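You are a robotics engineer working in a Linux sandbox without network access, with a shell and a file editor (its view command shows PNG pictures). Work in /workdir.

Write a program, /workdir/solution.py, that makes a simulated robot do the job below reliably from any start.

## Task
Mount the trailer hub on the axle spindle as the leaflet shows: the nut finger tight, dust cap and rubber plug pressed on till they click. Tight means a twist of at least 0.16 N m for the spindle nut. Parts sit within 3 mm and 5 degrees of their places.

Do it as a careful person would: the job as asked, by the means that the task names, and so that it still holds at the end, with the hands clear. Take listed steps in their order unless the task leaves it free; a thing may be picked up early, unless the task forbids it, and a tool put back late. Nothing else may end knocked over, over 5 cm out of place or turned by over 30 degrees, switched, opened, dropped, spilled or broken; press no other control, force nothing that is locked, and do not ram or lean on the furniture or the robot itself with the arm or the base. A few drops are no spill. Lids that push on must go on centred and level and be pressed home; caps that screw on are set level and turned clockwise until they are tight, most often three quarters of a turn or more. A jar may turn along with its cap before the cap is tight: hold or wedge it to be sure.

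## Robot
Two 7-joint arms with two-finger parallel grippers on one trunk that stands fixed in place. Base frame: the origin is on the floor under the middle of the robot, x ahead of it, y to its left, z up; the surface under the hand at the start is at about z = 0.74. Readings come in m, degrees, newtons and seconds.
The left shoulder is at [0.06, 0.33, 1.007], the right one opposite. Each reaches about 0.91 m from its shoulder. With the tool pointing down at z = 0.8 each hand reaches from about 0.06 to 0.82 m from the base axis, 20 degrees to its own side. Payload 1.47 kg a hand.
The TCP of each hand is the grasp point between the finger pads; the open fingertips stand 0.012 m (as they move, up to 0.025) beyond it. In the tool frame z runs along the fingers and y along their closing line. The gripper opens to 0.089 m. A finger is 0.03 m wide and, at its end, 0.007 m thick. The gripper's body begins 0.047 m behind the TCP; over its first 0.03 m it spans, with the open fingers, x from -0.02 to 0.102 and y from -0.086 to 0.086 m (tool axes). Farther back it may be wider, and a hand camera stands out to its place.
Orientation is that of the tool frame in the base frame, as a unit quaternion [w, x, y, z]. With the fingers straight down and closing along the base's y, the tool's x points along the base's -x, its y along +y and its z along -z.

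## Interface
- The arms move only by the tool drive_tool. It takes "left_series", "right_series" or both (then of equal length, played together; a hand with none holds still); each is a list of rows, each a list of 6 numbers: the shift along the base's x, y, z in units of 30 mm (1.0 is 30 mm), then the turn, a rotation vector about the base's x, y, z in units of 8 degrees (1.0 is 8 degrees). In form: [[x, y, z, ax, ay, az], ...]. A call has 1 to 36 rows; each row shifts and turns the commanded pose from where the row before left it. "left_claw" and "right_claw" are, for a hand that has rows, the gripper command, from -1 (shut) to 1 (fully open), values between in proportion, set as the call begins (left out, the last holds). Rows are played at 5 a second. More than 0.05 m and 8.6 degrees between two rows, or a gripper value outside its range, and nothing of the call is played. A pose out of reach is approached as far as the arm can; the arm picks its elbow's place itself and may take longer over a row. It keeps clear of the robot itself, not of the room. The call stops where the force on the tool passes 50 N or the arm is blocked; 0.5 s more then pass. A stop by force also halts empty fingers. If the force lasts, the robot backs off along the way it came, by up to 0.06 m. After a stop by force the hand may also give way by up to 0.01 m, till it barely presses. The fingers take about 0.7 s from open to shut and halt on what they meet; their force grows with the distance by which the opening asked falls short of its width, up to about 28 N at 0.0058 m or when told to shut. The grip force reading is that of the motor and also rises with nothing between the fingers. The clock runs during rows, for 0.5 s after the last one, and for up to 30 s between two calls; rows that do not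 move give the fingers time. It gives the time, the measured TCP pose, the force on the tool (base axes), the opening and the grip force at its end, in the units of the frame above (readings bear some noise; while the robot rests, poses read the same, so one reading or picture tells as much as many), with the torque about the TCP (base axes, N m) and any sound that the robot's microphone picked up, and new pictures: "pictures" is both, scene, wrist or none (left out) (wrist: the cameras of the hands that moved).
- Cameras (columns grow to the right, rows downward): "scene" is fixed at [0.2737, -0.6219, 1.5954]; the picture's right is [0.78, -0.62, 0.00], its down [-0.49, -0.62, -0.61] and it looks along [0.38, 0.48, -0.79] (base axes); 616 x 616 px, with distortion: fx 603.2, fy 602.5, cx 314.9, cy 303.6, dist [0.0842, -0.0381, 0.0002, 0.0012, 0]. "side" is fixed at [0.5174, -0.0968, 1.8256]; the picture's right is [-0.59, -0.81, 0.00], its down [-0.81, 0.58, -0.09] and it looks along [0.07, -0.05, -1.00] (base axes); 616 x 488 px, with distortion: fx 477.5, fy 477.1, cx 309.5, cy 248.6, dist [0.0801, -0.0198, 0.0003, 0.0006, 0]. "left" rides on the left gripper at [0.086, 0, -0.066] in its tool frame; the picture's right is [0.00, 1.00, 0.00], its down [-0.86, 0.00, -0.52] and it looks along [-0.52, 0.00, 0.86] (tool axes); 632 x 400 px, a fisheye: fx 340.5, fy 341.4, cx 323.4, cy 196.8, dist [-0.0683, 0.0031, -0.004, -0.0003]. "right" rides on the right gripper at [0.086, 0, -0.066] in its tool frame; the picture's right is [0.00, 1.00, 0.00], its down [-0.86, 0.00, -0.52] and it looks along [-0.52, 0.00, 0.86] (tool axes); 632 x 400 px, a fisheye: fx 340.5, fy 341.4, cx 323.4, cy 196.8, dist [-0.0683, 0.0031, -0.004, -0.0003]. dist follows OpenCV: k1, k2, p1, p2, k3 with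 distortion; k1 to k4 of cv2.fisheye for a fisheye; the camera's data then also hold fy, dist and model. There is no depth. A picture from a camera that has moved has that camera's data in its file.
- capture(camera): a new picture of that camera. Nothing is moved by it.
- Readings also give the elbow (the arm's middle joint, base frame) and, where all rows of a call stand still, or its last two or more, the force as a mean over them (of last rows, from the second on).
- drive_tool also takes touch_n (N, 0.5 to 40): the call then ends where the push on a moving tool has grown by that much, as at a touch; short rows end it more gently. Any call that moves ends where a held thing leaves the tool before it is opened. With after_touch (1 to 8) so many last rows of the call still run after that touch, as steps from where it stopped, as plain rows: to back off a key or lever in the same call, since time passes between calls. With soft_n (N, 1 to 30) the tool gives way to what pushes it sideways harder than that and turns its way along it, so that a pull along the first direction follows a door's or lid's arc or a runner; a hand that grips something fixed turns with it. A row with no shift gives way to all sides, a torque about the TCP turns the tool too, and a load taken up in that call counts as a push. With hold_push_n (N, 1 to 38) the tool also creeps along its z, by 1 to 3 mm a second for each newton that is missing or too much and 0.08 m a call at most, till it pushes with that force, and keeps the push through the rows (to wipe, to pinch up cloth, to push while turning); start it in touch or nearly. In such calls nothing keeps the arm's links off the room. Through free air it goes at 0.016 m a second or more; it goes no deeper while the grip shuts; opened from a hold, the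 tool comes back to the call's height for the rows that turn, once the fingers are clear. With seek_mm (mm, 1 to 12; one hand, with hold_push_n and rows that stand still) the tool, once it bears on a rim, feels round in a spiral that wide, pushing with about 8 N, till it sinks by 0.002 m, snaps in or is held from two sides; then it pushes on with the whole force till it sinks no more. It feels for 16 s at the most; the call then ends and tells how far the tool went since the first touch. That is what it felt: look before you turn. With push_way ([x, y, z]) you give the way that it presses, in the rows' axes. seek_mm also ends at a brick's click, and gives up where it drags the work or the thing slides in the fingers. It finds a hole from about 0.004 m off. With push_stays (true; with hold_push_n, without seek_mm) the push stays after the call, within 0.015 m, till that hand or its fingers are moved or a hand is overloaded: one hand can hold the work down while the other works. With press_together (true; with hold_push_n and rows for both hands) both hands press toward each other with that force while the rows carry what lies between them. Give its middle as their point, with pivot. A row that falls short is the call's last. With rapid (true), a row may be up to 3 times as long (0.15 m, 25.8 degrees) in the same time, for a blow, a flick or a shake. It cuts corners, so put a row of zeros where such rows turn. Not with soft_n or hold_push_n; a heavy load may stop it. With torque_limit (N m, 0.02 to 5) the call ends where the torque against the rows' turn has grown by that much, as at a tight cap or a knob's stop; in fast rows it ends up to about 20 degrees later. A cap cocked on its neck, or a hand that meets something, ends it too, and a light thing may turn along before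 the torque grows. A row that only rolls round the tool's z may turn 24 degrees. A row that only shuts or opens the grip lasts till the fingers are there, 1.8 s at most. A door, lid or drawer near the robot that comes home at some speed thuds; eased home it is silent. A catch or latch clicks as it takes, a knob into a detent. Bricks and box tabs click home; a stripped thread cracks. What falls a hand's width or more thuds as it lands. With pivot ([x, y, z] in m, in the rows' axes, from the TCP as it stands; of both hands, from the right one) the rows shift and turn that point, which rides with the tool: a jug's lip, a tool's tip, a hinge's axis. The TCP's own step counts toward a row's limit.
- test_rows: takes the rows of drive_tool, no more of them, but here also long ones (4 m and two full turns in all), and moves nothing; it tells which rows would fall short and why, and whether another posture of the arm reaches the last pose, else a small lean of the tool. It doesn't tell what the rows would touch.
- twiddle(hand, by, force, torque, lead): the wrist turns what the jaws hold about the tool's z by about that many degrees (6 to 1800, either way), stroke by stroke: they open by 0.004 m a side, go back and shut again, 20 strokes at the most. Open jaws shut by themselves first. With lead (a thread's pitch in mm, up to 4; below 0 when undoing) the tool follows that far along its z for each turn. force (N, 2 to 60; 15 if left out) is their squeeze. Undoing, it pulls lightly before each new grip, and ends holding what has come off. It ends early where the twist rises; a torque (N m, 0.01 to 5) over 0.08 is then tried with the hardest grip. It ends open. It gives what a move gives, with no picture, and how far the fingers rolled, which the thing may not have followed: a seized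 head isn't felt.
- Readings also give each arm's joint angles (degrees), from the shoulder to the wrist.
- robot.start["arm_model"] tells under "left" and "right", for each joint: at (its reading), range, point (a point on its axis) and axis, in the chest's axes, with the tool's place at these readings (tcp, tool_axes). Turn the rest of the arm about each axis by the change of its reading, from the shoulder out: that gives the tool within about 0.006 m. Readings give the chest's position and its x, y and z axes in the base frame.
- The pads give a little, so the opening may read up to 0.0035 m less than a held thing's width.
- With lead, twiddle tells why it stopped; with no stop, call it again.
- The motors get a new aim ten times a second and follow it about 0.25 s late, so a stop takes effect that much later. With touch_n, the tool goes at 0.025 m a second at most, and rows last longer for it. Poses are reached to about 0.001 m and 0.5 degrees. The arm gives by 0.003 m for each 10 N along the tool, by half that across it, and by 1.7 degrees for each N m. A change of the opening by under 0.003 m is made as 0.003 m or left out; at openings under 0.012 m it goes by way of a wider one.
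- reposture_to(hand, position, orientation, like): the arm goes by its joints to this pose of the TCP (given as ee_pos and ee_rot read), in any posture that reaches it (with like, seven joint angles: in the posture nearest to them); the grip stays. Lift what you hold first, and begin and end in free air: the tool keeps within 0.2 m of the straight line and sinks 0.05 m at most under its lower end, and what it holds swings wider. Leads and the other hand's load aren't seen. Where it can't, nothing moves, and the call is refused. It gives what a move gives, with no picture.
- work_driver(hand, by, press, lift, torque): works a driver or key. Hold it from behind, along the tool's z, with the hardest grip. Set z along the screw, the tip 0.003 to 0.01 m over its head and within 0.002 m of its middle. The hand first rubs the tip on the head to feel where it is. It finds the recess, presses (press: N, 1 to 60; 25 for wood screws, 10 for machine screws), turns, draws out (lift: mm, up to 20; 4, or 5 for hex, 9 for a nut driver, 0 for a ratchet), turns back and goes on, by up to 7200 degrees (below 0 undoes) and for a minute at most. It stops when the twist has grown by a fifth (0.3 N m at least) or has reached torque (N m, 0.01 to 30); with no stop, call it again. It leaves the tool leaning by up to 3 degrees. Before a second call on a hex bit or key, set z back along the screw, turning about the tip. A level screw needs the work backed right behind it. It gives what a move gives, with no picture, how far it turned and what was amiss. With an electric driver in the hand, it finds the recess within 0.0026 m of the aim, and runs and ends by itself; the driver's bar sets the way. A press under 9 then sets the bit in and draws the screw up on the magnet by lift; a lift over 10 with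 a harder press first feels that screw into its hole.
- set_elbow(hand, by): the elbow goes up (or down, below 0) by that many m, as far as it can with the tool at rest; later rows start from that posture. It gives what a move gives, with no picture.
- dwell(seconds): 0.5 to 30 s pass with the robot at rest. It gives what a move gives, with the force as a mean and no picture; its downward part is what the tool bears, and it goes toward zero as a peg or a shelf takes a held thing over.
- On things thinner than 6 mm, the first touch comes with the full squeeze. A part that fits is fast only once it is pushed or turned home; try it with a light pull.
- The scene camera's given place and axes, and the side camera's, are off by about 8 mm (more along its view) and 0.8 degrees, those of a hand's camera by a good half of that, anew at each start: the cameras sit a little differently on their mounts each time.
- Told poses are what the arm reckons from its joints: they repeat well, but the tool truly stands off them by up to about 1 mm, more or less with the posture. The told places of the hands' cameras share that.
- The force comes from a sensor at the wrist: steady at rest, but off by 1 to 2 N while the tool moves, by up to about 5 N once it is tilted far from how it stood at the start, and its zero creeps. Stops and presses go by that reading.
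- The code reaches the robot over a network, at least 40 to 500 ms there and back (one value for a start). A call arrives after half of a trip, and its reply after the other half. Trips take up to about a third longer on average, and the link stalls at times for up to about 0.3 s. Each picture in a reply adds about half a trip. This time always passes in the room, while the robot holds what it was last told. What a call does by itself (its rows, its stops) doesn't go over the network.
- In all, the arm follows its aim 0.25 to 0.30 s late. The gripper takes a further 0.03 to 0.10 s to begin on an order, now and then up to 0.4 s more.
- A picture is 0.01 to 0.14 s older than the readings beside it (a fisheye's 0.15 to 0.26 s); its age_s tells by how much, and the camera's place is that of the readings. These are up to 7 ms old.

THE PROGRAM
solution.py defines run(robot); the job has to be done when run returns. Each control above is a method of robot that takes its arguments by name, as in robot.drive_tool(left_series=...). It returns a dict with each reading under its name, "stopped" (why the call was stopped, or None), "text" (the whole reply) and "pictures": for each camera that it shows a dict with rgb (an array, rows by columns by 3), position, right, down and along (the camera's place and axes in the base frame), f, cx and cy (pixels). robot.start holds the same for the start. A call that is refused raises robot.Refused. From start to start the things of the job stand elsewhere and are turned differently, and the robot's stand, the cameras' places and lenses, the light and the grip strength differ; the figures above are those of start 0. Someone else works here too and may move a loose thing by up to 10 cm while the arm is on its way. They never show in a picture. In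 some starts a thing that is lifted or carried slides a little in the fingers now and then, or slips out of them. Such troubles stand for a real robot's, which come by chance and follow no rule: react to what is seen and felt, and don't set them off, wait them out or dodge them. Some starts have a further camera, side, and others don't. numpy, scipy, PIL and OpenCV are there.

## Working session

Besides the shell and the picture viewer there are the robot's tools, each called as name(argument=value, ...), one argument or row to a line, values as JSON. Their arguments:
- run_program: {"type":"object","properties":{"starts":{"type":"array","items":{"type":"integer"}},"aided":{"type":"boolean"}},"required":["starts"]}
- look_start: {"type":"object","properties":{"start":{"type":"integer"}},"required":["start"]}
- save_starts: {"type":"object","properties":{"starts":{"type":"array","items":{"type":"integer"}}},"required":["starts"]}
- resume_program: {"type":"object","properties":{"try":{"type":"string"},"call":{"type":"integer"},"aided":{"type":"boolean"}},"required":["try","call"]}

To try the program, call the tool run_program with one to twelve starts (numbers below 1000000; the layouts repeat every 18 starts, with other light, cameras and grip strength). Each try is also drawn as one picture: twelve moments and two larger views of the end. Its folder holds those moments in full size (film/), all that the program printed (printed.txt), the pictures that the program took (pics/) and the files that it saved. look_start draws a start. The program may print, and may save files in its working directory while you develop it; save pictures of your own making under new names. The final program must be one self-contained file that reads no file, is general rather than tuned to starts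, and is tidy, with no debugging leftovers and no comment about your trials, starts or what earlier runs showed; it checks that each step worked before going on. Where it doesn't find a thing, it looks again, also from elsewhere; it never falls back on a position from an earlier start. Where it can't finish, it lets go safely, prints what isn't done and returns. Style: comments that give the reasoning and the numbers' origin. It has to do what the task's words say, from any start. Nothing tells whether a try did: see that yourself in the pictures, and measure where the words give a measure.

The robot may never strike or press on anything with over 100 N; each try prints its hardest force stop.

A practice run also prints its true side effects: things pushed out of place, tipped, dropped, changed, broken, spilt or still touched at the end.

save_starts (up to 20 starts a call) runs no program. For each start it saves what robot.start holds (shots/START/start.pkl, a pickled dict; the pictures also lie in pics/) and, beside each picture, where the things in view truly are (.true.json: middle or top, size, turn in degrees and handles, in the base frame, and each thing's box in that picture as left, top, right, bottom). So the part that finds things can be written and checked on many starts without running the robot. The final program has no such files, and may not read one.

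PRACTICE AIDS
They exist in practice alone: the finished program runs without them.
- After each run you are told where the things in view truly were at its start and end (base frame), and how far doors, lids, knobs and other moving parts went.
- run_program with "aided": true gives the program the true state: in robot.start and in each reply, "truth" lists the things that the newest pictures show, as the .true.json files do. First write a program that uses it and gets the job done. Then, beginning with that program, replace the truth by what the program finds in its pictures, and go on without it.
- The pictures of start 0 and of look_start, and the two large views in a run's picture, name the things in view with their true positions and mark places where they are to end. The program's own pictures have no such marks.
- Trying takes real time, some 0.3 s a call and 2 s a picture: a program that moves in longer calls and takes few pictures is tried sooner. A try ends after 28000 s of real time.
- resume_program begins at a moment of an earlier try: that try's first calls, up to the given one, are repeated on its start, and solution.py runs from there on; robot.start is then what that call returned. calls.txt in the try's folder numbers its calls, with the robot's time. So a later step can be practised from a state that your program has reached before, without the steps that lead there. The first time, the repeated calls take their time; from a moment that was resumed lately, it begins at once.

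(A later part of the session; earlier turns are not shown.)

View /workdir/v/scenes0.png

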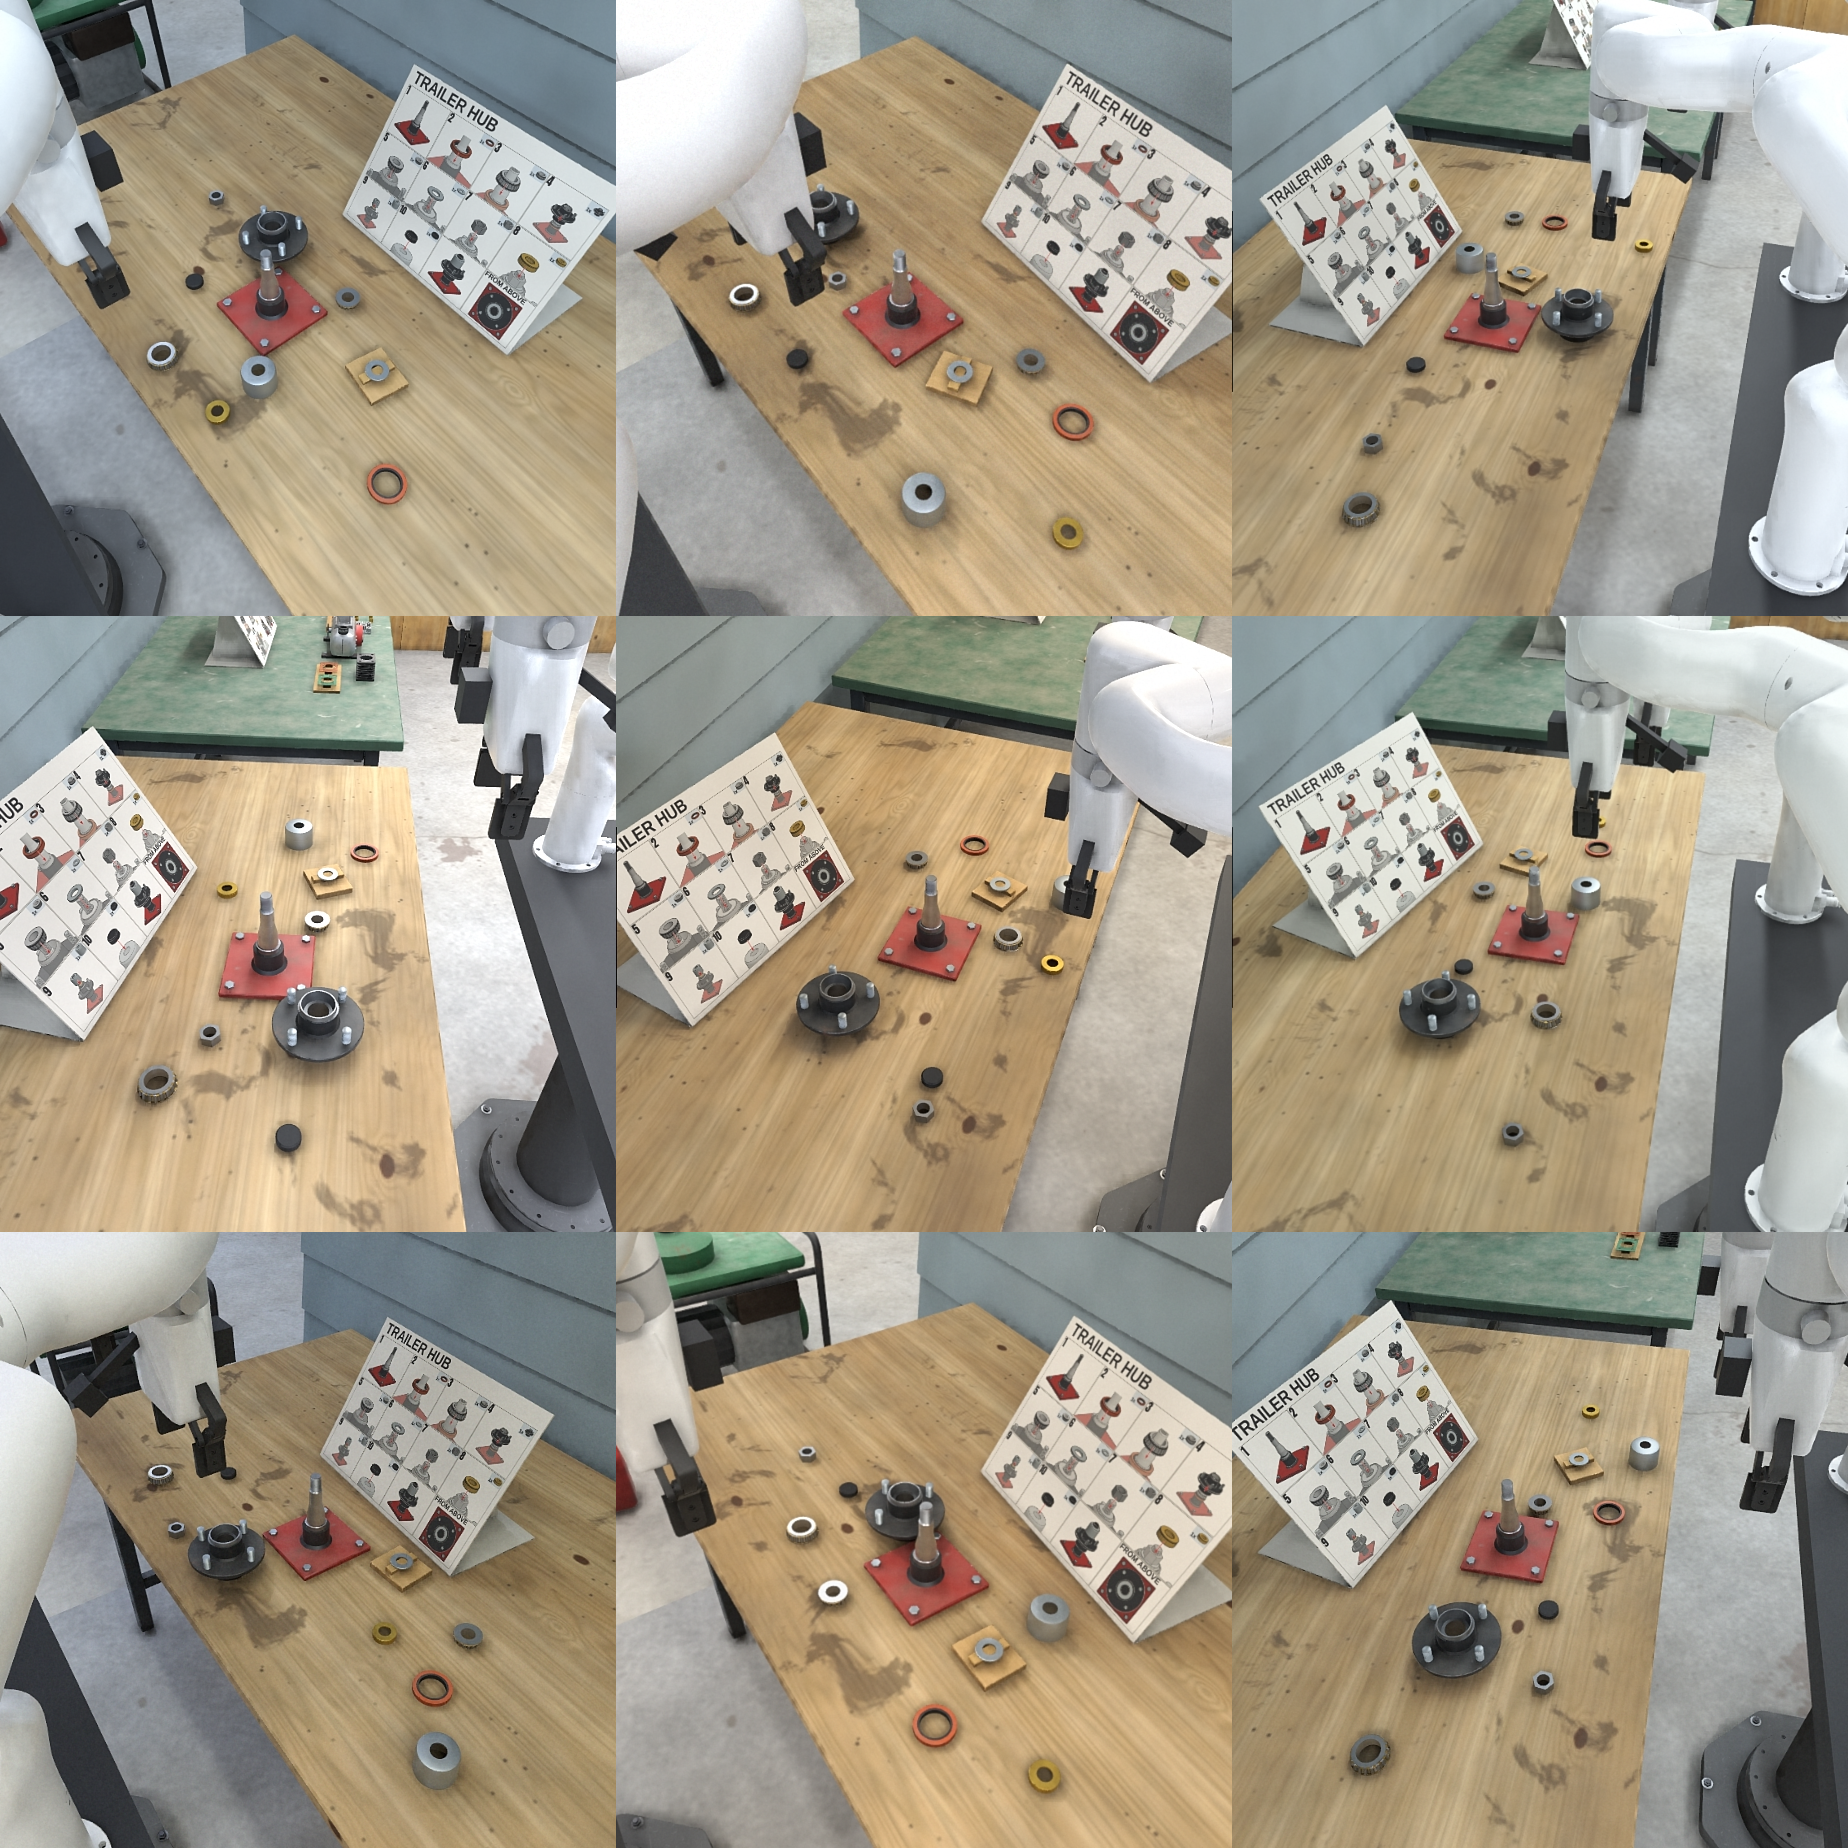

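View /workdir/v/scenes1.png

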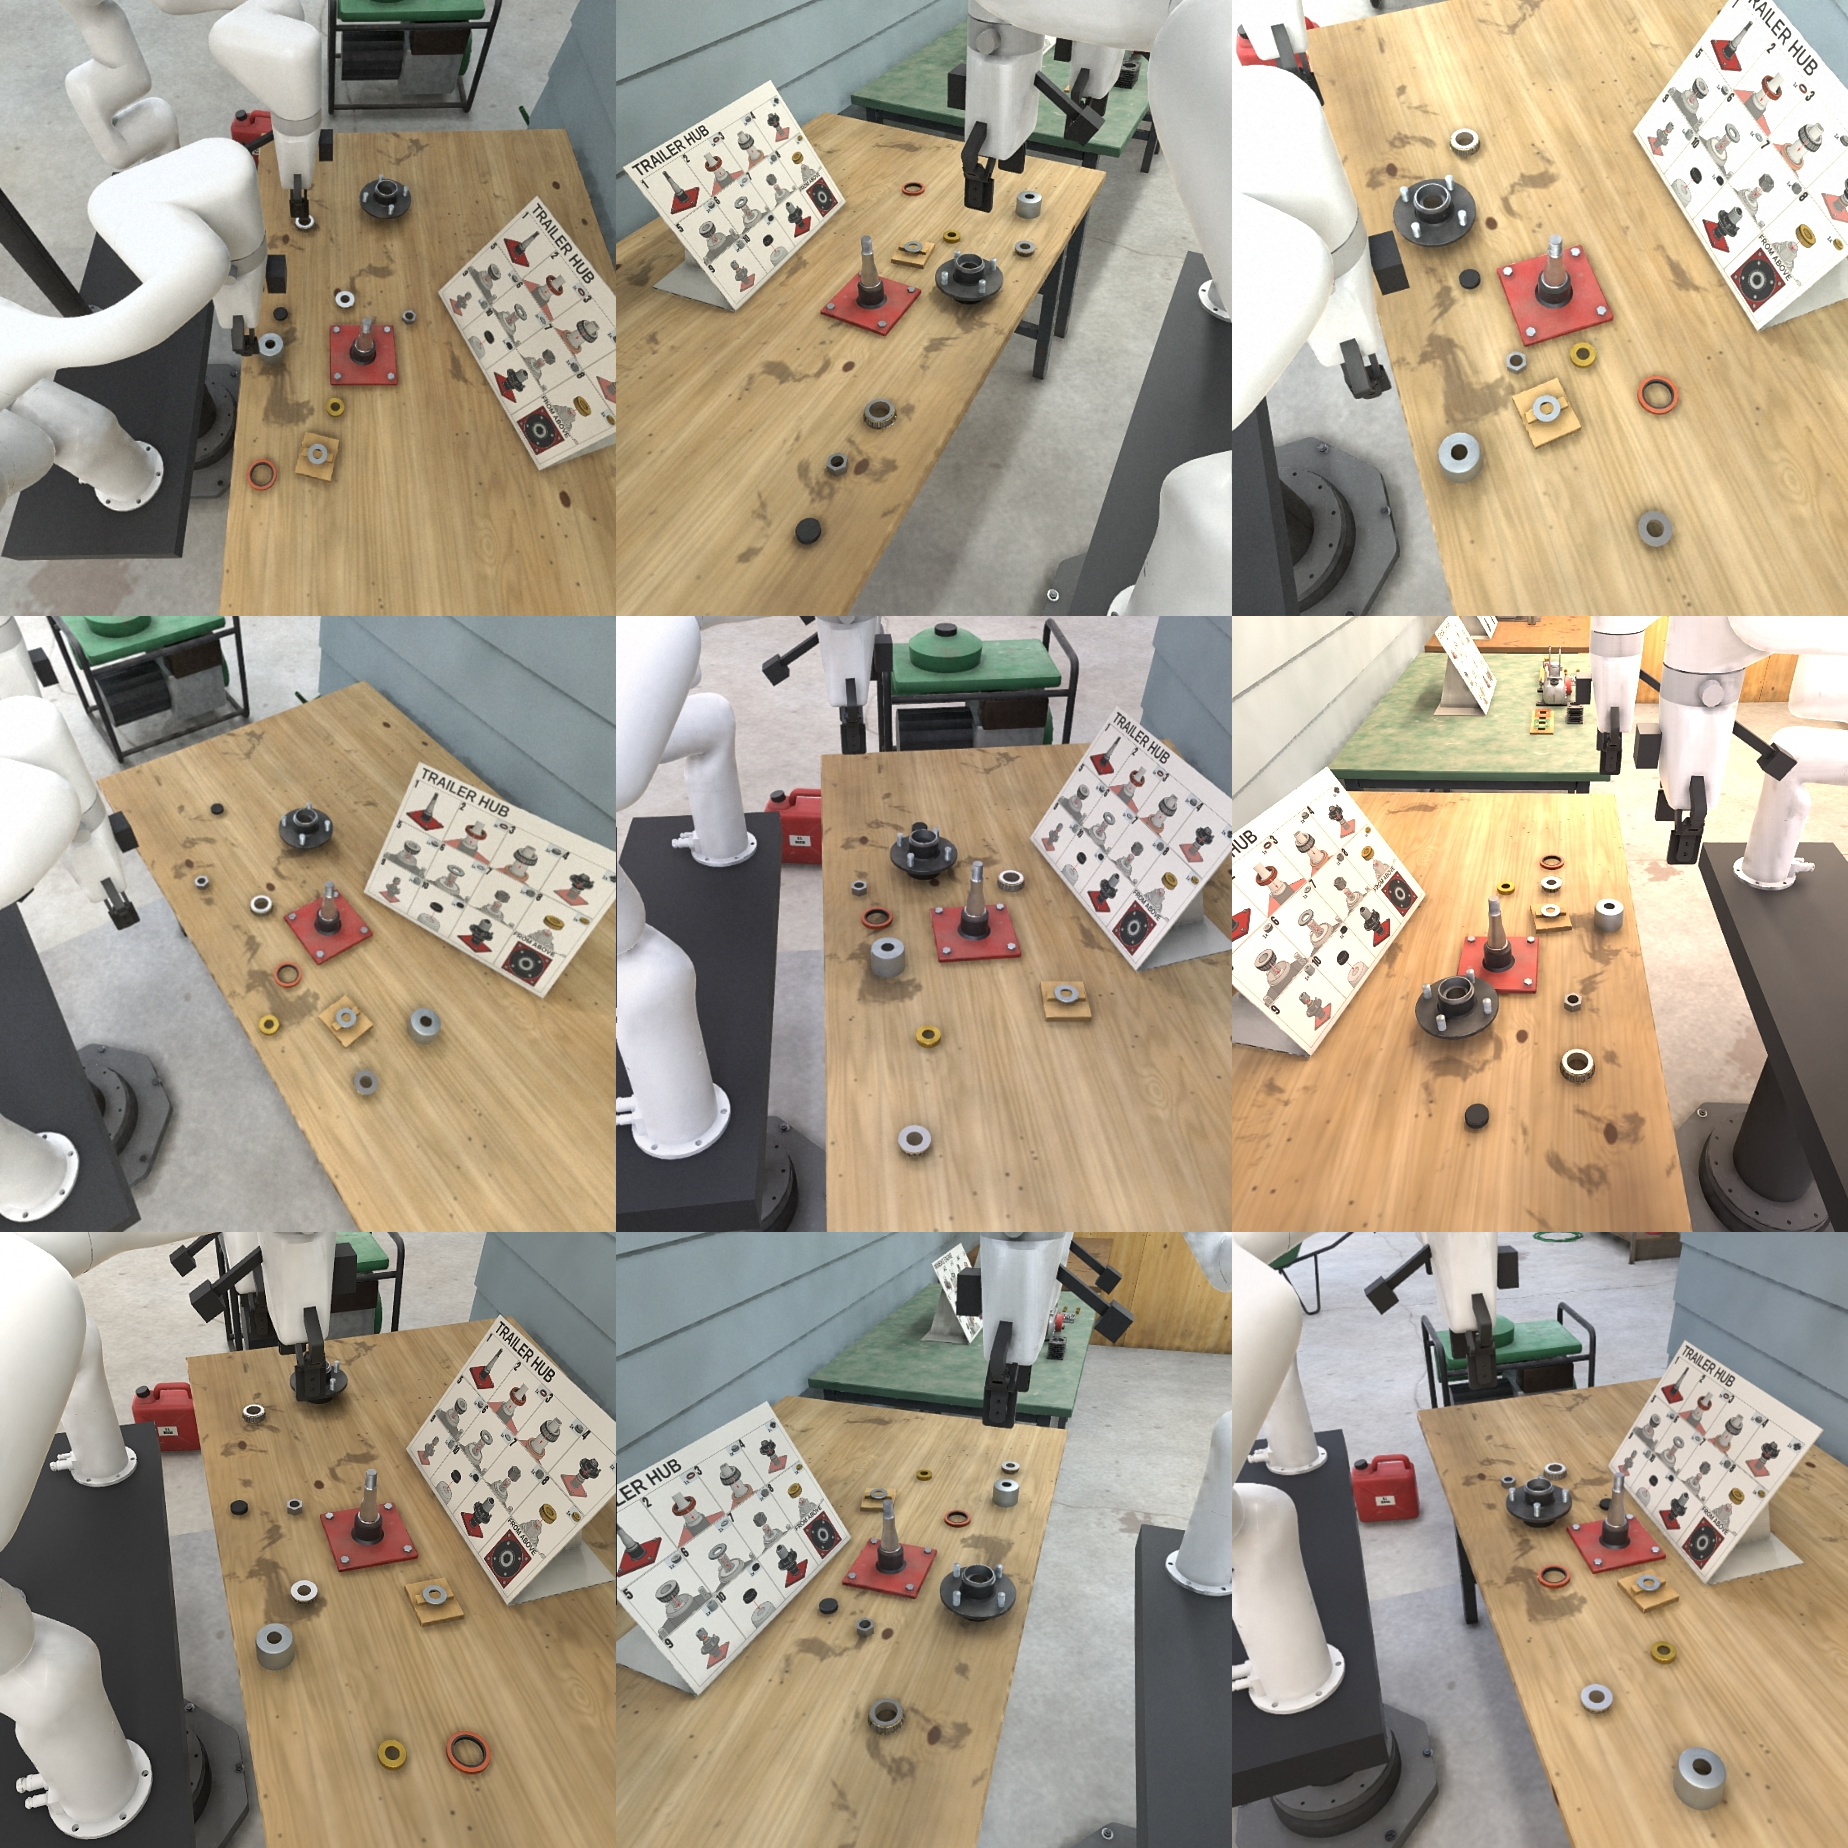

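```bash
cd /workdir; mkdir -p dev; cat > dev/cam.py <<'EOF'
import numpy as np, cv2, json, pickle, glob
def load(path):
    c=json.load(open(path.replace('.png','.json')))
    c={k:(np.array(v) if isinstance(v,list) else v) for k,v in c.items()}
    c['rgb']=cv2.imread(path)[:,:,::-1].copy()
    return c
def axes(c):
    R=np.array([c['right'],c['down'],c['along']],float)
    u,_,vt=np.linalg.svd(R); return u@vt
def project(c,P):
    P=np.asarray(P,float); q=(P-c['position'])@axes(c).T
    d=c['dist']
    if c['model']=='fisheye':
        r=np.hypot(q[...,0],q[...,1])+1e-12; t=np.arctan2(r,q[...,2]); t2=t*t
        s=t*(1+t2*(d[0]+t2*(d[1]+t2*(d[2]+t2*d[3]))))/r
        x,y=q[...,0]*s,q[...,1]*s
    else:
        a,b=q[...,0]/q[...,2],q[...,1]/q[...,2]; r2=a*a+b*b
        k=1+r2*(d[0]+r2*(d[1]+r2*d[4]))
        x=a*k+2*d[2]*a*b+d[3]*(r2+2*a*a); y=b*k+d[2]*(r2+2*b*b)+2*d[3]*a*b
    return np.stack([c['cx']+c['f']*x,c['cy']+c['fy']*y],-1)
def ray(c,uv):
    K=np.array([[c['f'],0,c['cx']],[0,c['fy'],c['cy']],[0,0,1.]])
    p=np.asarray(uv,float).reshape(-1,1,2)
    n=(cv2.fisheye.undistortPoints(p,K,np.array(c['dist'],float)) if c['model']=='fisheye' else cv2.undistortPoints(p,K,np.array(c['dist'],float))).reshape(-1,2)
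    v=np.c_[n,np.ones(len(n))]@axes(c); v/=np.linalg.norm(v,axis=1)[:,None]
    return v.reshape(np.shape(uv)[:-1]+(3,))
def onplane(c,uv,z):
    v=ray(c,uv); return c['position']+v*((z-c['position'][2])/v[...,2])[...,None]
def tri(obs):
    A=np.zeros((3,3));b=np.zeros(3)
    for c,uv in obs:
        v=ray(c,uv); M=np.eye(3)-np.outer(v,v); A+=M; b+=M@c['position']
    return np.linalg.solve(A,b)
def start(s): return pickle.load(open(f'/workdir/shots/{s}/start.pkl','rb'))
def truth(s):
    th={}
    for f in glob.glob(f'/workdir/shots/{s}/pics/*.true.json'):
        for t in json.load(open(f))['things']: th[t['name']]=t
    return th
EOF
python3 -c "
import sys; sys.path.insert(0,'dev')
from cam import *
p=start(0)['pictures']
print(tri([(p['scene'],(414,65)),(p['side'],(92,101))]))
print(tri([(p['scene'],(343,216)),(p['side'],(182,198))]))
print(tri([(p['scene'],(508,353)),(p['side'],(332,97))]))
print(tri([(p['scene'],(265,254)),(p['side'],(279,256)),(p['right'],(390,294))]))
"

```

```text
[0.991447   0.01360507 1.02655321]
[0.85061033 0.01423173 0.7636086 ]
[ 0.84341168 -0.39560373  0.77315241]
[ 0.60337166 -0.08645868  0.90319143]
```

```bash
cd /workdir; cat > dev/base.py <<'EOF'
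import numpy as np, cv2, pickle
from scipy.spatial.transform import Rotation as Rot
def quat(q): return Rot.from_quat([q[1],q[2],q[3],q[0]])
DOWN=Rot.from_matrix(np.diag([-1.,1,-1]))
def down(yaw=0,pitch=0): return Rot.from_euler('z',yaw,degrees=True)*Rot.from_euler('y',-pitch,degrees=True)*DOWN
class R:
    def __init__(s,robot):
        s.robot=robot; s.last=robot.start; s.n=0
    def pose(s,h): return np.array(s.last[h+'_ee_pos']),quat(s.last[h+'_ee_rot'])
    def go(s,h,p=None,r=None,claw=None,step=0.04,still=0,**kw):
        p0,r0=s.pose(h)
        p=p0 if p is None else np.array(p,float); r=r0 if r is None else r
        dv=(r*r0.inv()).as_rotvec(degrees=True); dp=p-p0
        n=int(max(1,np.ceil(np.linalg.norm(dp)/step),np.ceil(np.linalg.norm(dv)/8)))
        rows=[list(map(float,np.r_[dp/n/0.03,dv/n/8]))]*n+[[0]*6]*still
        a={h+'_series':rows}
        if claw is not None: a[h+'_claw']=claw
        s.last=s.robot.drive_tool(**a,**kw)
        s.show(h)
        return s.last
    def show(s,h,tag=''):
        L=s.last
        print(tag,'t',L['time_s'],h,L[h+'_ee_pos'],L[h+'_ee_rot'],'F',L[h+'_contact_force'],'M',L[h+'_moment'],'w',L[h+'_grip_width'],L[h+'_grasp_force'],L['stopped'])
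EOF
cat dev/base.py > solution.py; cat >> solution.py <<'EOF'
def run(robot):
    r=R(robot)
    T={t['name']:t for t in robot.start['truth']} if isinstance(robot.start['truth'],list) else robot.start['truth']
    print(robot.start['truth'])
    r.go('left',[0.38,0.3,1.1])
    n=np.array([-0.88,0,0.47]); up=np.array([0.47,0,0.88])
    rot=down(0,31)
    for dy,du,d in [(0,0,0.26),(0.1,0.06,0.16),(-0.1,0.06,0.16),(-0.1,-0.02,0.16),(0.1,-0.02,0.16)]:
        cam=np.array([0.92,-0.19+dy,0.895])+n*d+up*du
        p=cam-rot.apply([0.086,0,-0.066])
        r.go('right',p,rot,still=2,pictures='wrist')
    print(r.last['text'])
    r.go('right',[0.6,-0.2,1.0],down())
    for name in ['grease seal','thrust washer','small bearing','dust cap','nut retainer']:
        c=np.array(T[name]['centre']); top=T[name]['foot_top_z'][1]
        r.go('right',[c[0]+0.03,c[1],0.95],down())
        r.go('right',[c[0]+0.03,c[1],top+0.04],down(),still=2,pictures='wrist')
        r.go('right',[c[0]+0.03,c[1],0.95],down())
    r.go('right',[0.63,-0.086,0.96],down(),still=2,pictures='wrist')
    r.go('right',[0.55,-0.086,0.93],down(0,20),still=2,pictures='wrist')
    r.go('right',[0.45,-0.35,1.05],down())
    for name in ['large bearing','grease plug','trailer hub','spindle nut']:
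        c=np.array(T[name]['centre']); top=T[name]['foot_top_z'][1]
        r.go('left',[c[0]+0.03,c[1],0.97],down())
        r.go('left',[c[0]+0.03,c[1],top+(0.04 if name!='trailer hub' else 0.06)],down(),still=2,pictures='wrist')
        r.go('left',[c[0]+0.03,c[1],0.97],down())
EOF
```

```text
(no output)
```

run_program(
  starts=[0],
  aided=true,
)

```text
start 0: the program ran to its end; ended at 85 s after 37 calls; force stops 0; side effects: none; picture: runs/002_start0/film.png
truly, at the start (base frame, m): grease seal middle [0.552, -0.434, 0.744], turned -68.0 degrees; large bearing middle [0.412, -0.046, 0.748], turned -76.0 degrees; trailer hub middle [0.699, 0.032, 0.778], turned -153.0 degrees; small bearing middle [0.724, -0.15, 0.747], turned -45.0 degrees; thrust washer middle [0.66, -0.295, 0.762], turned -99.0 degrees; nut retainer middle [0.427, -0.189, 0.745], turned 73.0 degrees; spindle nut middle [0.689, 0.216, 0.747], turned -44.0 degrees; dust cap middle [0.509, -0.186, 0.76], turned 91.0 degrees; grease plug middle [0.538, 0.057, 0.746], turned -69.0 degrees
truly, at the end (base frame, m): grease seal middle [0.552, -0.434, 0.744], turned -68.0 degrees; large bearing middle [0.412, -0.046, 0.748], turned -76.0 degrees; trailer hub middle [0.699, 0.032, 0.778], turned -153.0 degrees; small bearing middle [0.724, -0.15, 0.747], turned -45.0 degrees; thrust washer middle [0.66, -0.295, 0.762], turned -99.0 degrees; nut retainer middle [0.427, -0.189, 0.745], turned 73.0 degrees; spindle nut middle [0.689, 0.216, 0.747], turned -44.0 degrees; dust cap middle [0.509, -0.186, 0.76], turned 91.0 degrees; grease plug middle [0.538, 0.057, 0.746], turned -69.0 degrees; washer rest middle [0.66, -0.295, 0.75], turned -99.0 degrees
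0889 0.1 None
 t 43.8 right [0.5381, -0.1854, 0.8206] [-0.001, 0.0, 1.0, -0.002] F [0.2, -0.1, 0.1] M [0.01, 0.04, -0.01] w 0.0889 0.1 None
 t 45.6 right [0.5395, -0.1857, 0.9508] [-0.002, 0.0, 1.0, 0.002] F [-0.1, -0.2, 0.1] M [0.01, 0.0, -0.02] w 0.0889 0.0 None
 t 47.3 right [0.4579, -0.1891, 0.9498] [0.003, 0.001, 1.0, -0.001] F [0.1, 0.2, 0.1] M [-0.01, 0.01, -0.01] w 0.0889 0.1 None
 t 49.3 right [0.4561, -0.1893, 0.7909] [-0.003, 0.0, 1.0, 0.0] F [0.0, -0.1, 0.2] M [0.02, 0.01, -0.01] w 0.0889 0.1 None
 t 51.2 right [0.457, -0.1884, 0.949] [0.003, 0.0, 1.0, 0.001] F [0.0, 0.0, -0.2] M [0.0, -0.01, -0.01] w 0.0889 0.1 None
 t 53.6 right [0.6299, -0.0863, 0.9607] [-0.001, -0.001, 1.0, 0.0] F [-0.1, -0.1, 0.1] M [0.01, -0.01, 0.0] w 0.0889 0.1 None
 t 55.7 right [0.5501, -0.0863, 0.9299] [0.173, 0.0, 0.985, -0.001] F [-0.1, -0.6, 0.2] M [0.08, 0.01, 0.03] w 0.0889 0.1 None
 t 58.3 right [0.4497, -0.349, 1.05] [0.0, 0.0, 1.0, 0.002] F [0.0, 0.1, -0.3] M [-0.01, 0.01, 0.0] w 0.0889 0.0 None
 t 61.4 left [0.4426, -0.0466, 0.9694] [-0.001, 0.001, 1.0, 0.002] F [-0.4, -0.4, -0.1] M [0.04, -0.07, 0.0] w 0.0889 0.1 None
 t 63.6 left [0.4416, -0.0454, 0.7955] [0.001, 0.001, 1.0, -0.001] F [-0.1, -0.3, -0.3] M [0.04, -0.02, 0.0] w 0.0889 0.0 None
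 t 65.7 left [0.4423, -0.0462, 0.9706] [0.002, 0.0, 1.0, -0.001] F [-0.2, 0.1, -0.8] M [-0.02, -0.03, 0.0] w 0.0889 0.0 None
 t 67.5 left [0.568, 0.0567, 0.9701] [-0.003, 0.001, 1.0, 0.001] F [0.0, -0.1, 0.1] M [0.01, -0.01, 0.01] w 0.0889 0.0 None
 t 69.8 left [0.5678, 0.0578, 0.7931] [0.0, -0.002, 1.0, -0.001] F [-0.3, 0.1, -0.5] M [-0.01, -0.04, 0.0] w 0.0889 0.0 None
 t 72.0 left [0.5675, 0.0568, 0.9705] [0.001, -0.003, 1.0, -0.001] F [-0.2, 0.0, -0.3] M [0.01, -0.02, 0.0] w 0.0889 0.1 None
 t 73.9 left [0.6855, 0.039, 0.9692] [-0.001, 0.002, 1.0, 0.0] F [-0.8, -0.3, -0.5] M [0.05, -0.13, 0.01] w 0.0889 0.2 None
 t 75.7 left [0.6905, 0.0373, 0.9564] [0.001, 0.003, 1.0, -0.001] F [0.0, 0.2, -0.2] M [-0.03, 0.0, 0.0] w 0.0889 0.0 None
 t 77.0 left [0.6905, 0.0375, 0.9559] [0.001, 0.003, 1.0, -0.001] F [0.1, 0.0, -0.2] M [0.0, 0.02, 0.0] w 0.0889 0.1 None
 t 79.6 left [0.7197, 0.215, 0.9685] [0.002, -0.001, 1.0, 0.003] F [-0.2, 0.0, -0.3] M [0.0, -0.03, 0.0] w 0.0889 0.1 None
 t 81.9 left [0.7187, 0.2169, 0.7949] [0.0, -0.001, 1.0, -0.001] F [0.0, -0.3, -0.2] M [0.03, 0.0, 0.0] w 0.0889 0.1 None
 t 84.8 left [0.7197, 0.2158, 0.9698] [0.0, -0.001, 1.0, -0.001] F [-0.6, -0.3, -0.1] M [0.03, -0.1, 0.0] w 0.0889 0.1 None
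```

```bash
cd /workdir; ls runs/002_start0 runs/002_start0/pics; head -c 5000 runs/002_start0/printed.txt; cat runs/002_start0/calls.txt | head -20
```

```text
runs/002_start0:
calls.txt
film
film.png
pics
printed.txt
solution.py

runs/002_start0/pics:
000_left.json
000_left.png
000_right.json
000_right.png
000_scene.json
000_scene.png
000_side.json
000_side.png
002_right.json
002_right.png
004_right.json
004_right.png
005_right.json
005_right.png
006_right.json
006_right.png
008_right.json
008_right.png
012_right.json
012_right.png
016_right.json
016_right.png
020_right.json
020_right.png
024_right.json
024_right.png
028_right.json
028_right.png
031_right.json
031_right.png
032_right.json
032_right.png
037_left.json
037_left.png
041_left.json
041_left.png
045_left.json
045_left.png
049_left.json
049_left.png
[{'name': 'grease seal', 'centre': [0.552, -0.434, 0.744], 'size': [0.056, 0.056, 0.008], 'yaw': -68.0, 'tilt': 0, 'foot_top_z': [0.74, 0.748]}, {'name': 'large bearing', 'centre': [0.412, -0.046, 0.748], 'size': [0.054, 0.054, 0.016], 'yaw': -76.0, 'tilt': 0, 'foot_top_z': [0.74, 0.756]}, {'name': 'trailer hub', 'centre': [0.699, 0.032, 0.778], 'size': [0.128, 0.128, 0.077], 'yaw': -153.0, 'tilt': 0, 'foot_top_z': [0.74, 0.817]}, {'name': 'small bearing', 'centre': [0.724, -0.15, 0.747], 'size': [0.045, 0.045, 0.015], 'yaw': -45.0, 'tilt': 0, 'foot_top_z': [0.74, 0.755]}, {'name': 'thrust washer', 'centre': [0.66, -0.295, 0.762], 'size': [0.038, 0.038, 0.003], 'yaw': -99.0, 'tilt': 0, 'foot_top_z': [0.761, 0.764]}, {'name': 'nut retainer', 'centre': [0.427, -0.189, 0.745], 'size': [0.037, 0.037, 0.011], 'yaw': 73.0, 'tilt': 0, 'foot_top_z': [0.74, 0.751]}, {'name': 'spindle nut', 'centre': [0.689, 0.216, 0.747], 'size': [0.027, 0.031, 0.015], 'yaw': -44.0, 'tilt':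 0, 'foot_top_z': [0.74, 0.755]}, {'name': 'dust cap', 'centre': [0.509, -0.186, 0.76], 'size': [0.057, 0.057, 0.041], 'yaw': 91.0, 'tilt': 0, 'foot_top_z': [0.74, 0.781]}, {'name': 'grease plug', 'centre': [0.538, 0.057, 0.746], 'size': [0.032, 0.032, 0.013], 'yaw': -69.0, 'tilt': 0, 'foot_top_z': [0.74, 0.753]}]
 t 2.0 left [0.3801, 0.3002, 1.0996] [0.0, 0.001, 1.0, -0.001] F [-0.1, 0.0, 0.1] M [0.0, -0.02, -0.01] w 0.0889 0.0 None
 t 5.6 right [0.7981, -0.1901, 1.0045] [0.266, 0.001, 0.964, 0.0] F [-0.5, -0.7, 0.4] M [0.1, -0.03, 0.05] w 0.0889 0.2 None
 t 8.3 right [0.8524, -0.1435, 1.0079] [0.267, 0.0, 0.964, 0.001] F [-0.4, -0.7, 0.2] M [0.09, -0.02, 0.05] w 0.0889 0.1 None
 t 9.7 right [0.8555, -0.1538, 1.0079] [0.268, 0.0, 0.963, 0.001] F [-0.3, -0.7, 0.3] M [0.11, -0.01, 0.06] w 0.0889 0.1 None
 t 12.8 right [0.8774, -0.2903, 0.9398] [0.268, 0.0, 0.963, 0.001] F [-0.4, -0.7, 0.2] M [0.09, -0.03, 0.06] w 0.0889 0.1 None
 t 14.6 right [0.8757, -0.1791, 0.9402] [0.266, 0.001, 0.964, 0.0] F [-0.8, -0.5, -0.1] M [0.06, -0.1, 0.05] w 0.0889 0.0 None
time_s: 14.6
left_ee_pos: [0.3801, 0.3001, 1.0997]
left_ee_rot: [0.0, 0.0, 1.0, 0.001]
left_contact_force: [0.0, 0.2, 0.0]
left_moment: [-0.03, -0.01, 0.0]
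left_grip_width: 0.0889
left_grasp_force: 0.1
left_joint angles: [30.4, -31.9, -17.7, 122.7, -9.3, 88.0, -164.5]
left_elbow: [-0.0293, 0.3999, 1.2819]
right_ee_pos: [0.8757, -0.1791, 0.9402]
right_ee_rot: [0.266, 0.001, 0.964, 0.0]
right_contact_force: [-0.8, -0.5, -0.1]
right_moment: [0.06, -0.1, 0.05]
right_grip_width: 0.0889
right_grasp_force: 0.0
right_joint angles: [12.6, 70.7, -3.6, 22.3, -3.6, 56.9, -166.4]
right_elbow: [0.3471, -0.269, 1.055]
right hand out of reach, approached as far as the arm can: row 4 (row 4: the arm is stretched; short by 0.023 m and 0.0 degrees)
right joints allow a turn about the tool's z of: [350.0, -10.0]
chest position: [-0.0, 0.0001, 1.0069]
chest axes: [[1.0, 0.0001, 0.0], [-0.0001, 1.0, 0.0], [0.0, 0.0, 1.0]]
 t 18.2 right [0.6009, -0.2009, 0.9985] [0.002, 0.001, 1.0, -0.002] F [-0.1, -0.1, 0.1] M [0.03, 0.01, 0.0] w 0.0889 0.1 None
 t 20.3 right [0.5823, -0.4317, 0.9516] [0.0, -0.004, 1.0, 0.001] F [0.0, 1.0, 0.3] M [-0.09, 0.0, 0.0] w 0.0889 0.1 None
 t 23.4 right [0.5816, -0.4361, 0.788] [-0.001, 0.003, 1.0, -0.002] F [-0.1, 0.0, 0.0] M [0.0, -0.01, 0.0] w 0.0889 0.2 None
 t 25.6 right [0.5816, -0.4337, 0.9504] [-0.003, -0.003, 1.0, 0.002] F [0.0, 0.2, -0.4] M [-0.03, 0.02, -0.01] w 0.0889 0.1 None
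 t 28.2 right [0.6901, -0.2964, 0.9498] [0.0, 0.002, 1.0, 0.001] F [0.0, 0.1, 0.0] M [-0.01, 0.02, -0.01] w 0.0889 0.1 None
 t 31.1 right [0.6901, -0.2944, 0.8043] [0.002, 0.002, 1.0, 0.0] F [0.1, -0.1, 0.2] M [0.02, 0.02, -0.01] w 0.0889 0.0 None
 t 32.9 right [0.6898, -0.2948, 0.9492] [-0.002, -0.003, 1.0, 0.0] F [-0.3, -0.4, -0.6] M [0.04, -0.04, -0.01] w 0.0889 0.1 None
 t 35.2 right [0.7408, -0.1754, 0.9499] [0.005, -0.001, 1.0, 0.0] F [0.0, 0.0, -0.1] M [0.01, 0.0, -0.01] w 0.0889 0.0 None
 t 37.4 right [0.7537, -0.1504, 0.7949] [-0.001, 0.0, 1.0, 0.0] F [-0.2, 0.0, -0.1] M [0.01, -0.02, -0.01] w 0.0889 0.1 None
 t 39.2 right [0.7519, -0.1499, 0.8723] [0.0, -0.001, 1.0, 0.001] F [-0.2, 0.3, 0.1] M [-0.02, -0.02, -0.01] w 0.0889 0.1 None
 t 41.7 right [0.5391, -0.1872, 0.9499] [0.003, 0.001, 1.0, -0.002] F [-0.2, 0.2, 0.1] M [-0.01, -0.02, 0.0] w 0.0889 0.1 None
 t 43.8 right [0.5381, -0.1854, 0.8206] [-0.001, 0.0, 1.0, -0.002] F [0.2, -0.1, 0.1] M [0.01, 0.04, -0.01] w 0.0889 0.1 None
 t 45.6 right [0.5395, -0.1857, 0.9508] [-0.002, 0.0, 1.0, 0.002] F [-0.1, -0.2, 0.1] M [0.01, 0.0, -0.02] w 0.0889 0.0 None
 t 47.3 right [0.4579, -0.1891, 0.9498] [0.003, 0.001, 1.0, -0.001] F [0.1, 0.2, 0.1] M [-0.01, 0.01, -0.01] w 0.0889 0.1 None
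 t 49.3 right [0.4561, -0.1893, 0.7909] [-0.003, 0.0, 1.0, 0.0] F [0.0, -0.1, 0.2] M [0.02, 0.01, -0.01] w 0.0889 0.1 None
 t 51.2 right [0.457, -0.1884, 0.949] [0.003, 0.0, 1.0, 0.001] F [0.0, 0.0, -0.2] M [0.0, -0.01, -0.01] w 0.0889 0.1 None
 t 53.6 right [0.6299, -0.0863, 01 2.0 s drive_tool
2 5.6 s drive_tool
3 8.3 s drive_tool
4 9.7 s drive_tool
5 12.8 s drive_tool
6 14.6 s drive_tool
7 18.2 s drive_tool
8 20.3 s drive_tool
9 23.4 s drive_tool
10 25.6 s drive_tool
11 28.2 s drive_tool
12 31.1 s drive_tool
13 32.9 s drive_tool
14 35.2 s drive_tool
15 37.4 s drive_tool
16 39.2 s drive_tool
17 41.7 s drive_tool
18 43.8 s drive_tool
19 45.6 s drive_tool
20 47.3 s drive_tool
```

```bash
cd /workdir; cat > dev/mont.py <<'EOF'
import sys,cv2,numpy as np
# usage: mont.py out cols scale rot files...
out,cols,sc,rot=sys.argv[1],int(sys.argv[2]),float(sys.argv[3]),int(sys.argv[4])
ims=[]
for f in sys.argv[5:]:
    im=cv2.imread(f)
    if rot: im=im[::-1,::-1]
    im=cv2.resize(im,None,fx=sc,fy=sc,interpolation=cv2.INTER_CUBIC if sc>1 else cv2.INTER_AREA)
    cv2.putText(im,f.split('/')[-1][:-4],(5,15),0,0.5,(0,255,255),1)
    ims.append(im)
H=max(i.shape[0] for i in ims);W=max(i.shape[1] for i in ims)
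ims=[cv2.copyMakeBorder(i,0,H-i.shape[0],0,W-i.shape[1],0) for i in ims]
while len(ims)%cols: ims.append(ims[0]*0)
cv2.imwrite(out,np.vstack([np.hstack(ims[i:i+cols]) for i in range(0,len(ims),cols)]))
EOF
P=runs/002_start0/pics; python3 dev/mont.py v/a.png 2 1.5 1 $P/002_right.png $P/004_right.png $P/005_right.png $P/006_right.png
```

```text
(no output)
```

View /workdir/v/a.png

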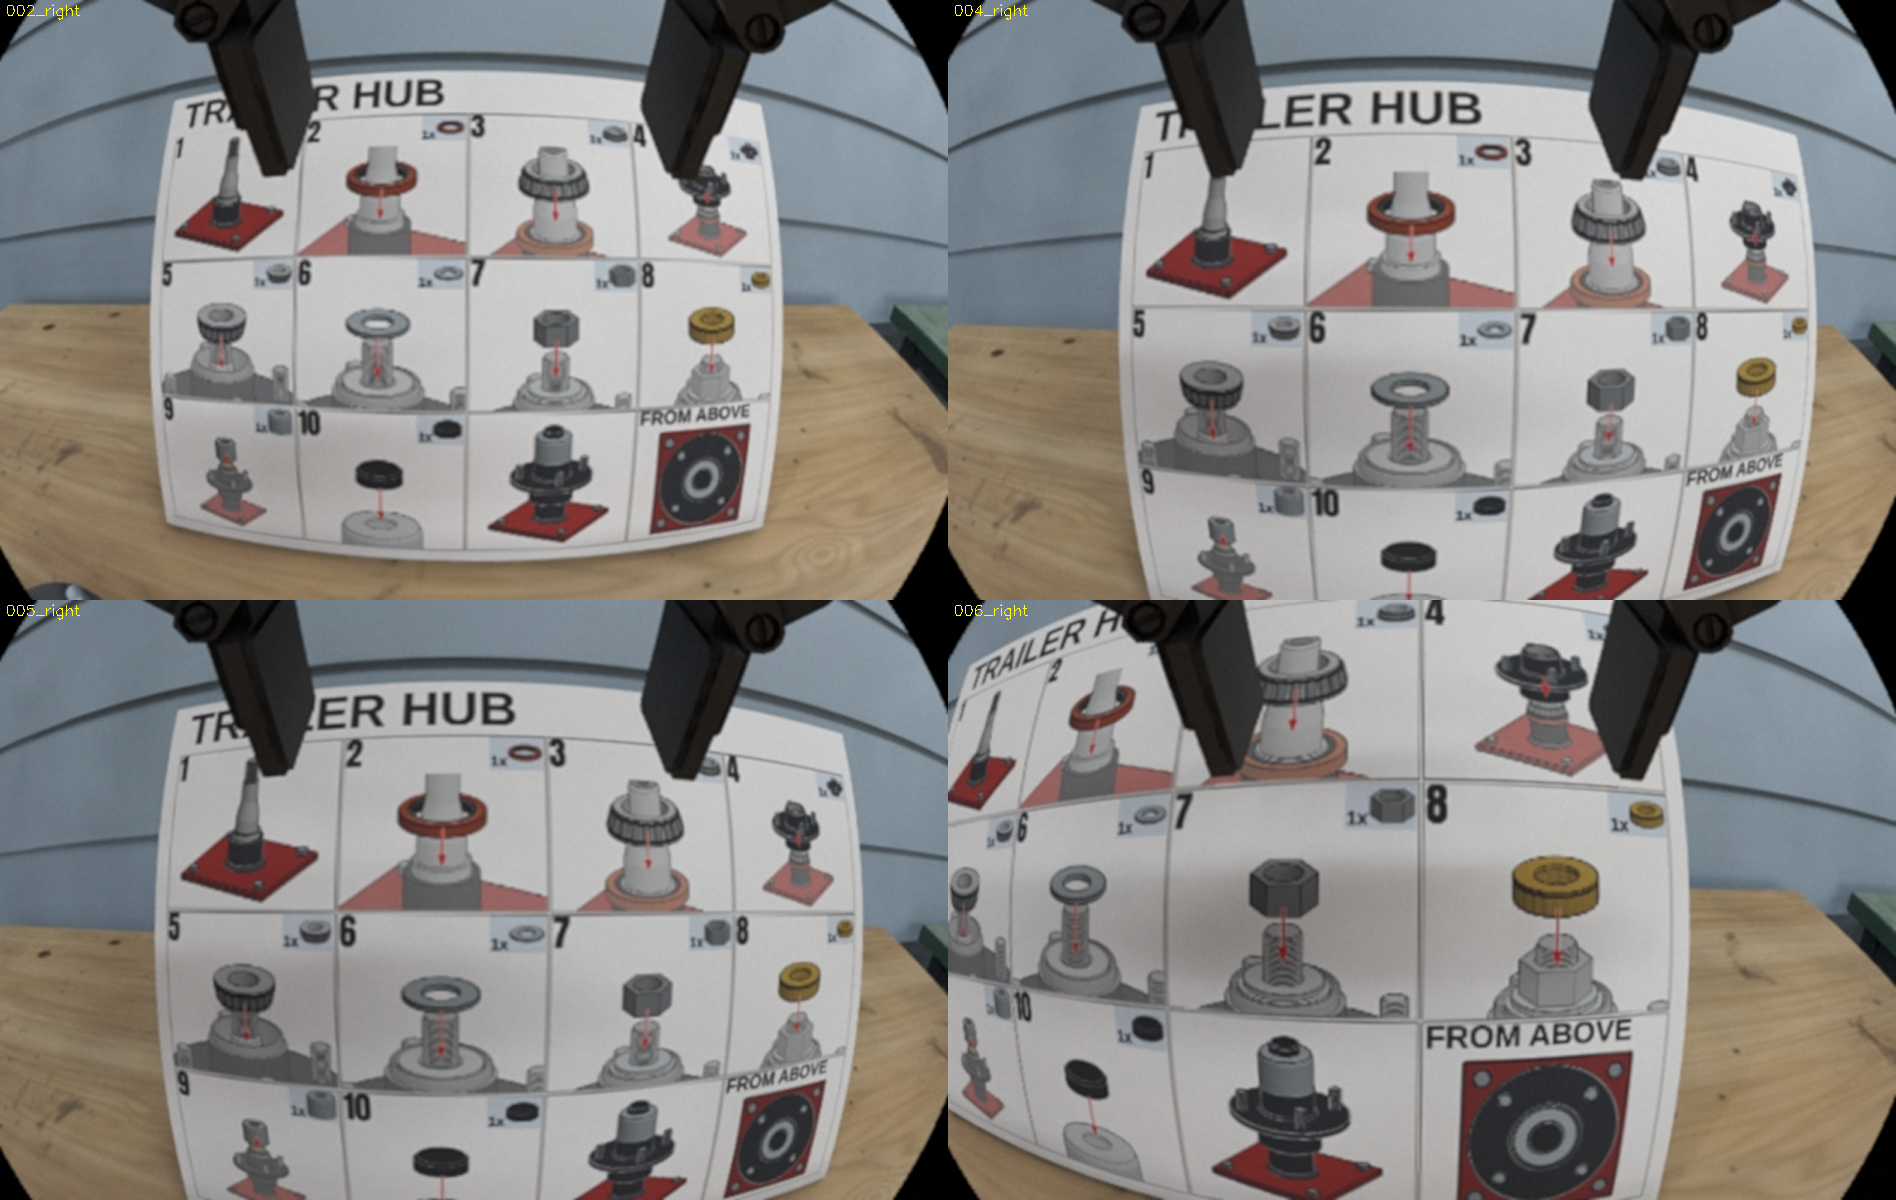

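```bash
cd /workdir; P=runs/002_start0/pics; python3 dev/mont.py v/a.png 3 1 1 $P/012_right.png $P/016_right.png $P/020_right.png $P/024_right.png $P/028_right.png $P/031_right.png $P/032_right.png $P/037_left.png $P/041_left.png $P/045_left.png $P/049_left.png
```

```text
(no output)
```

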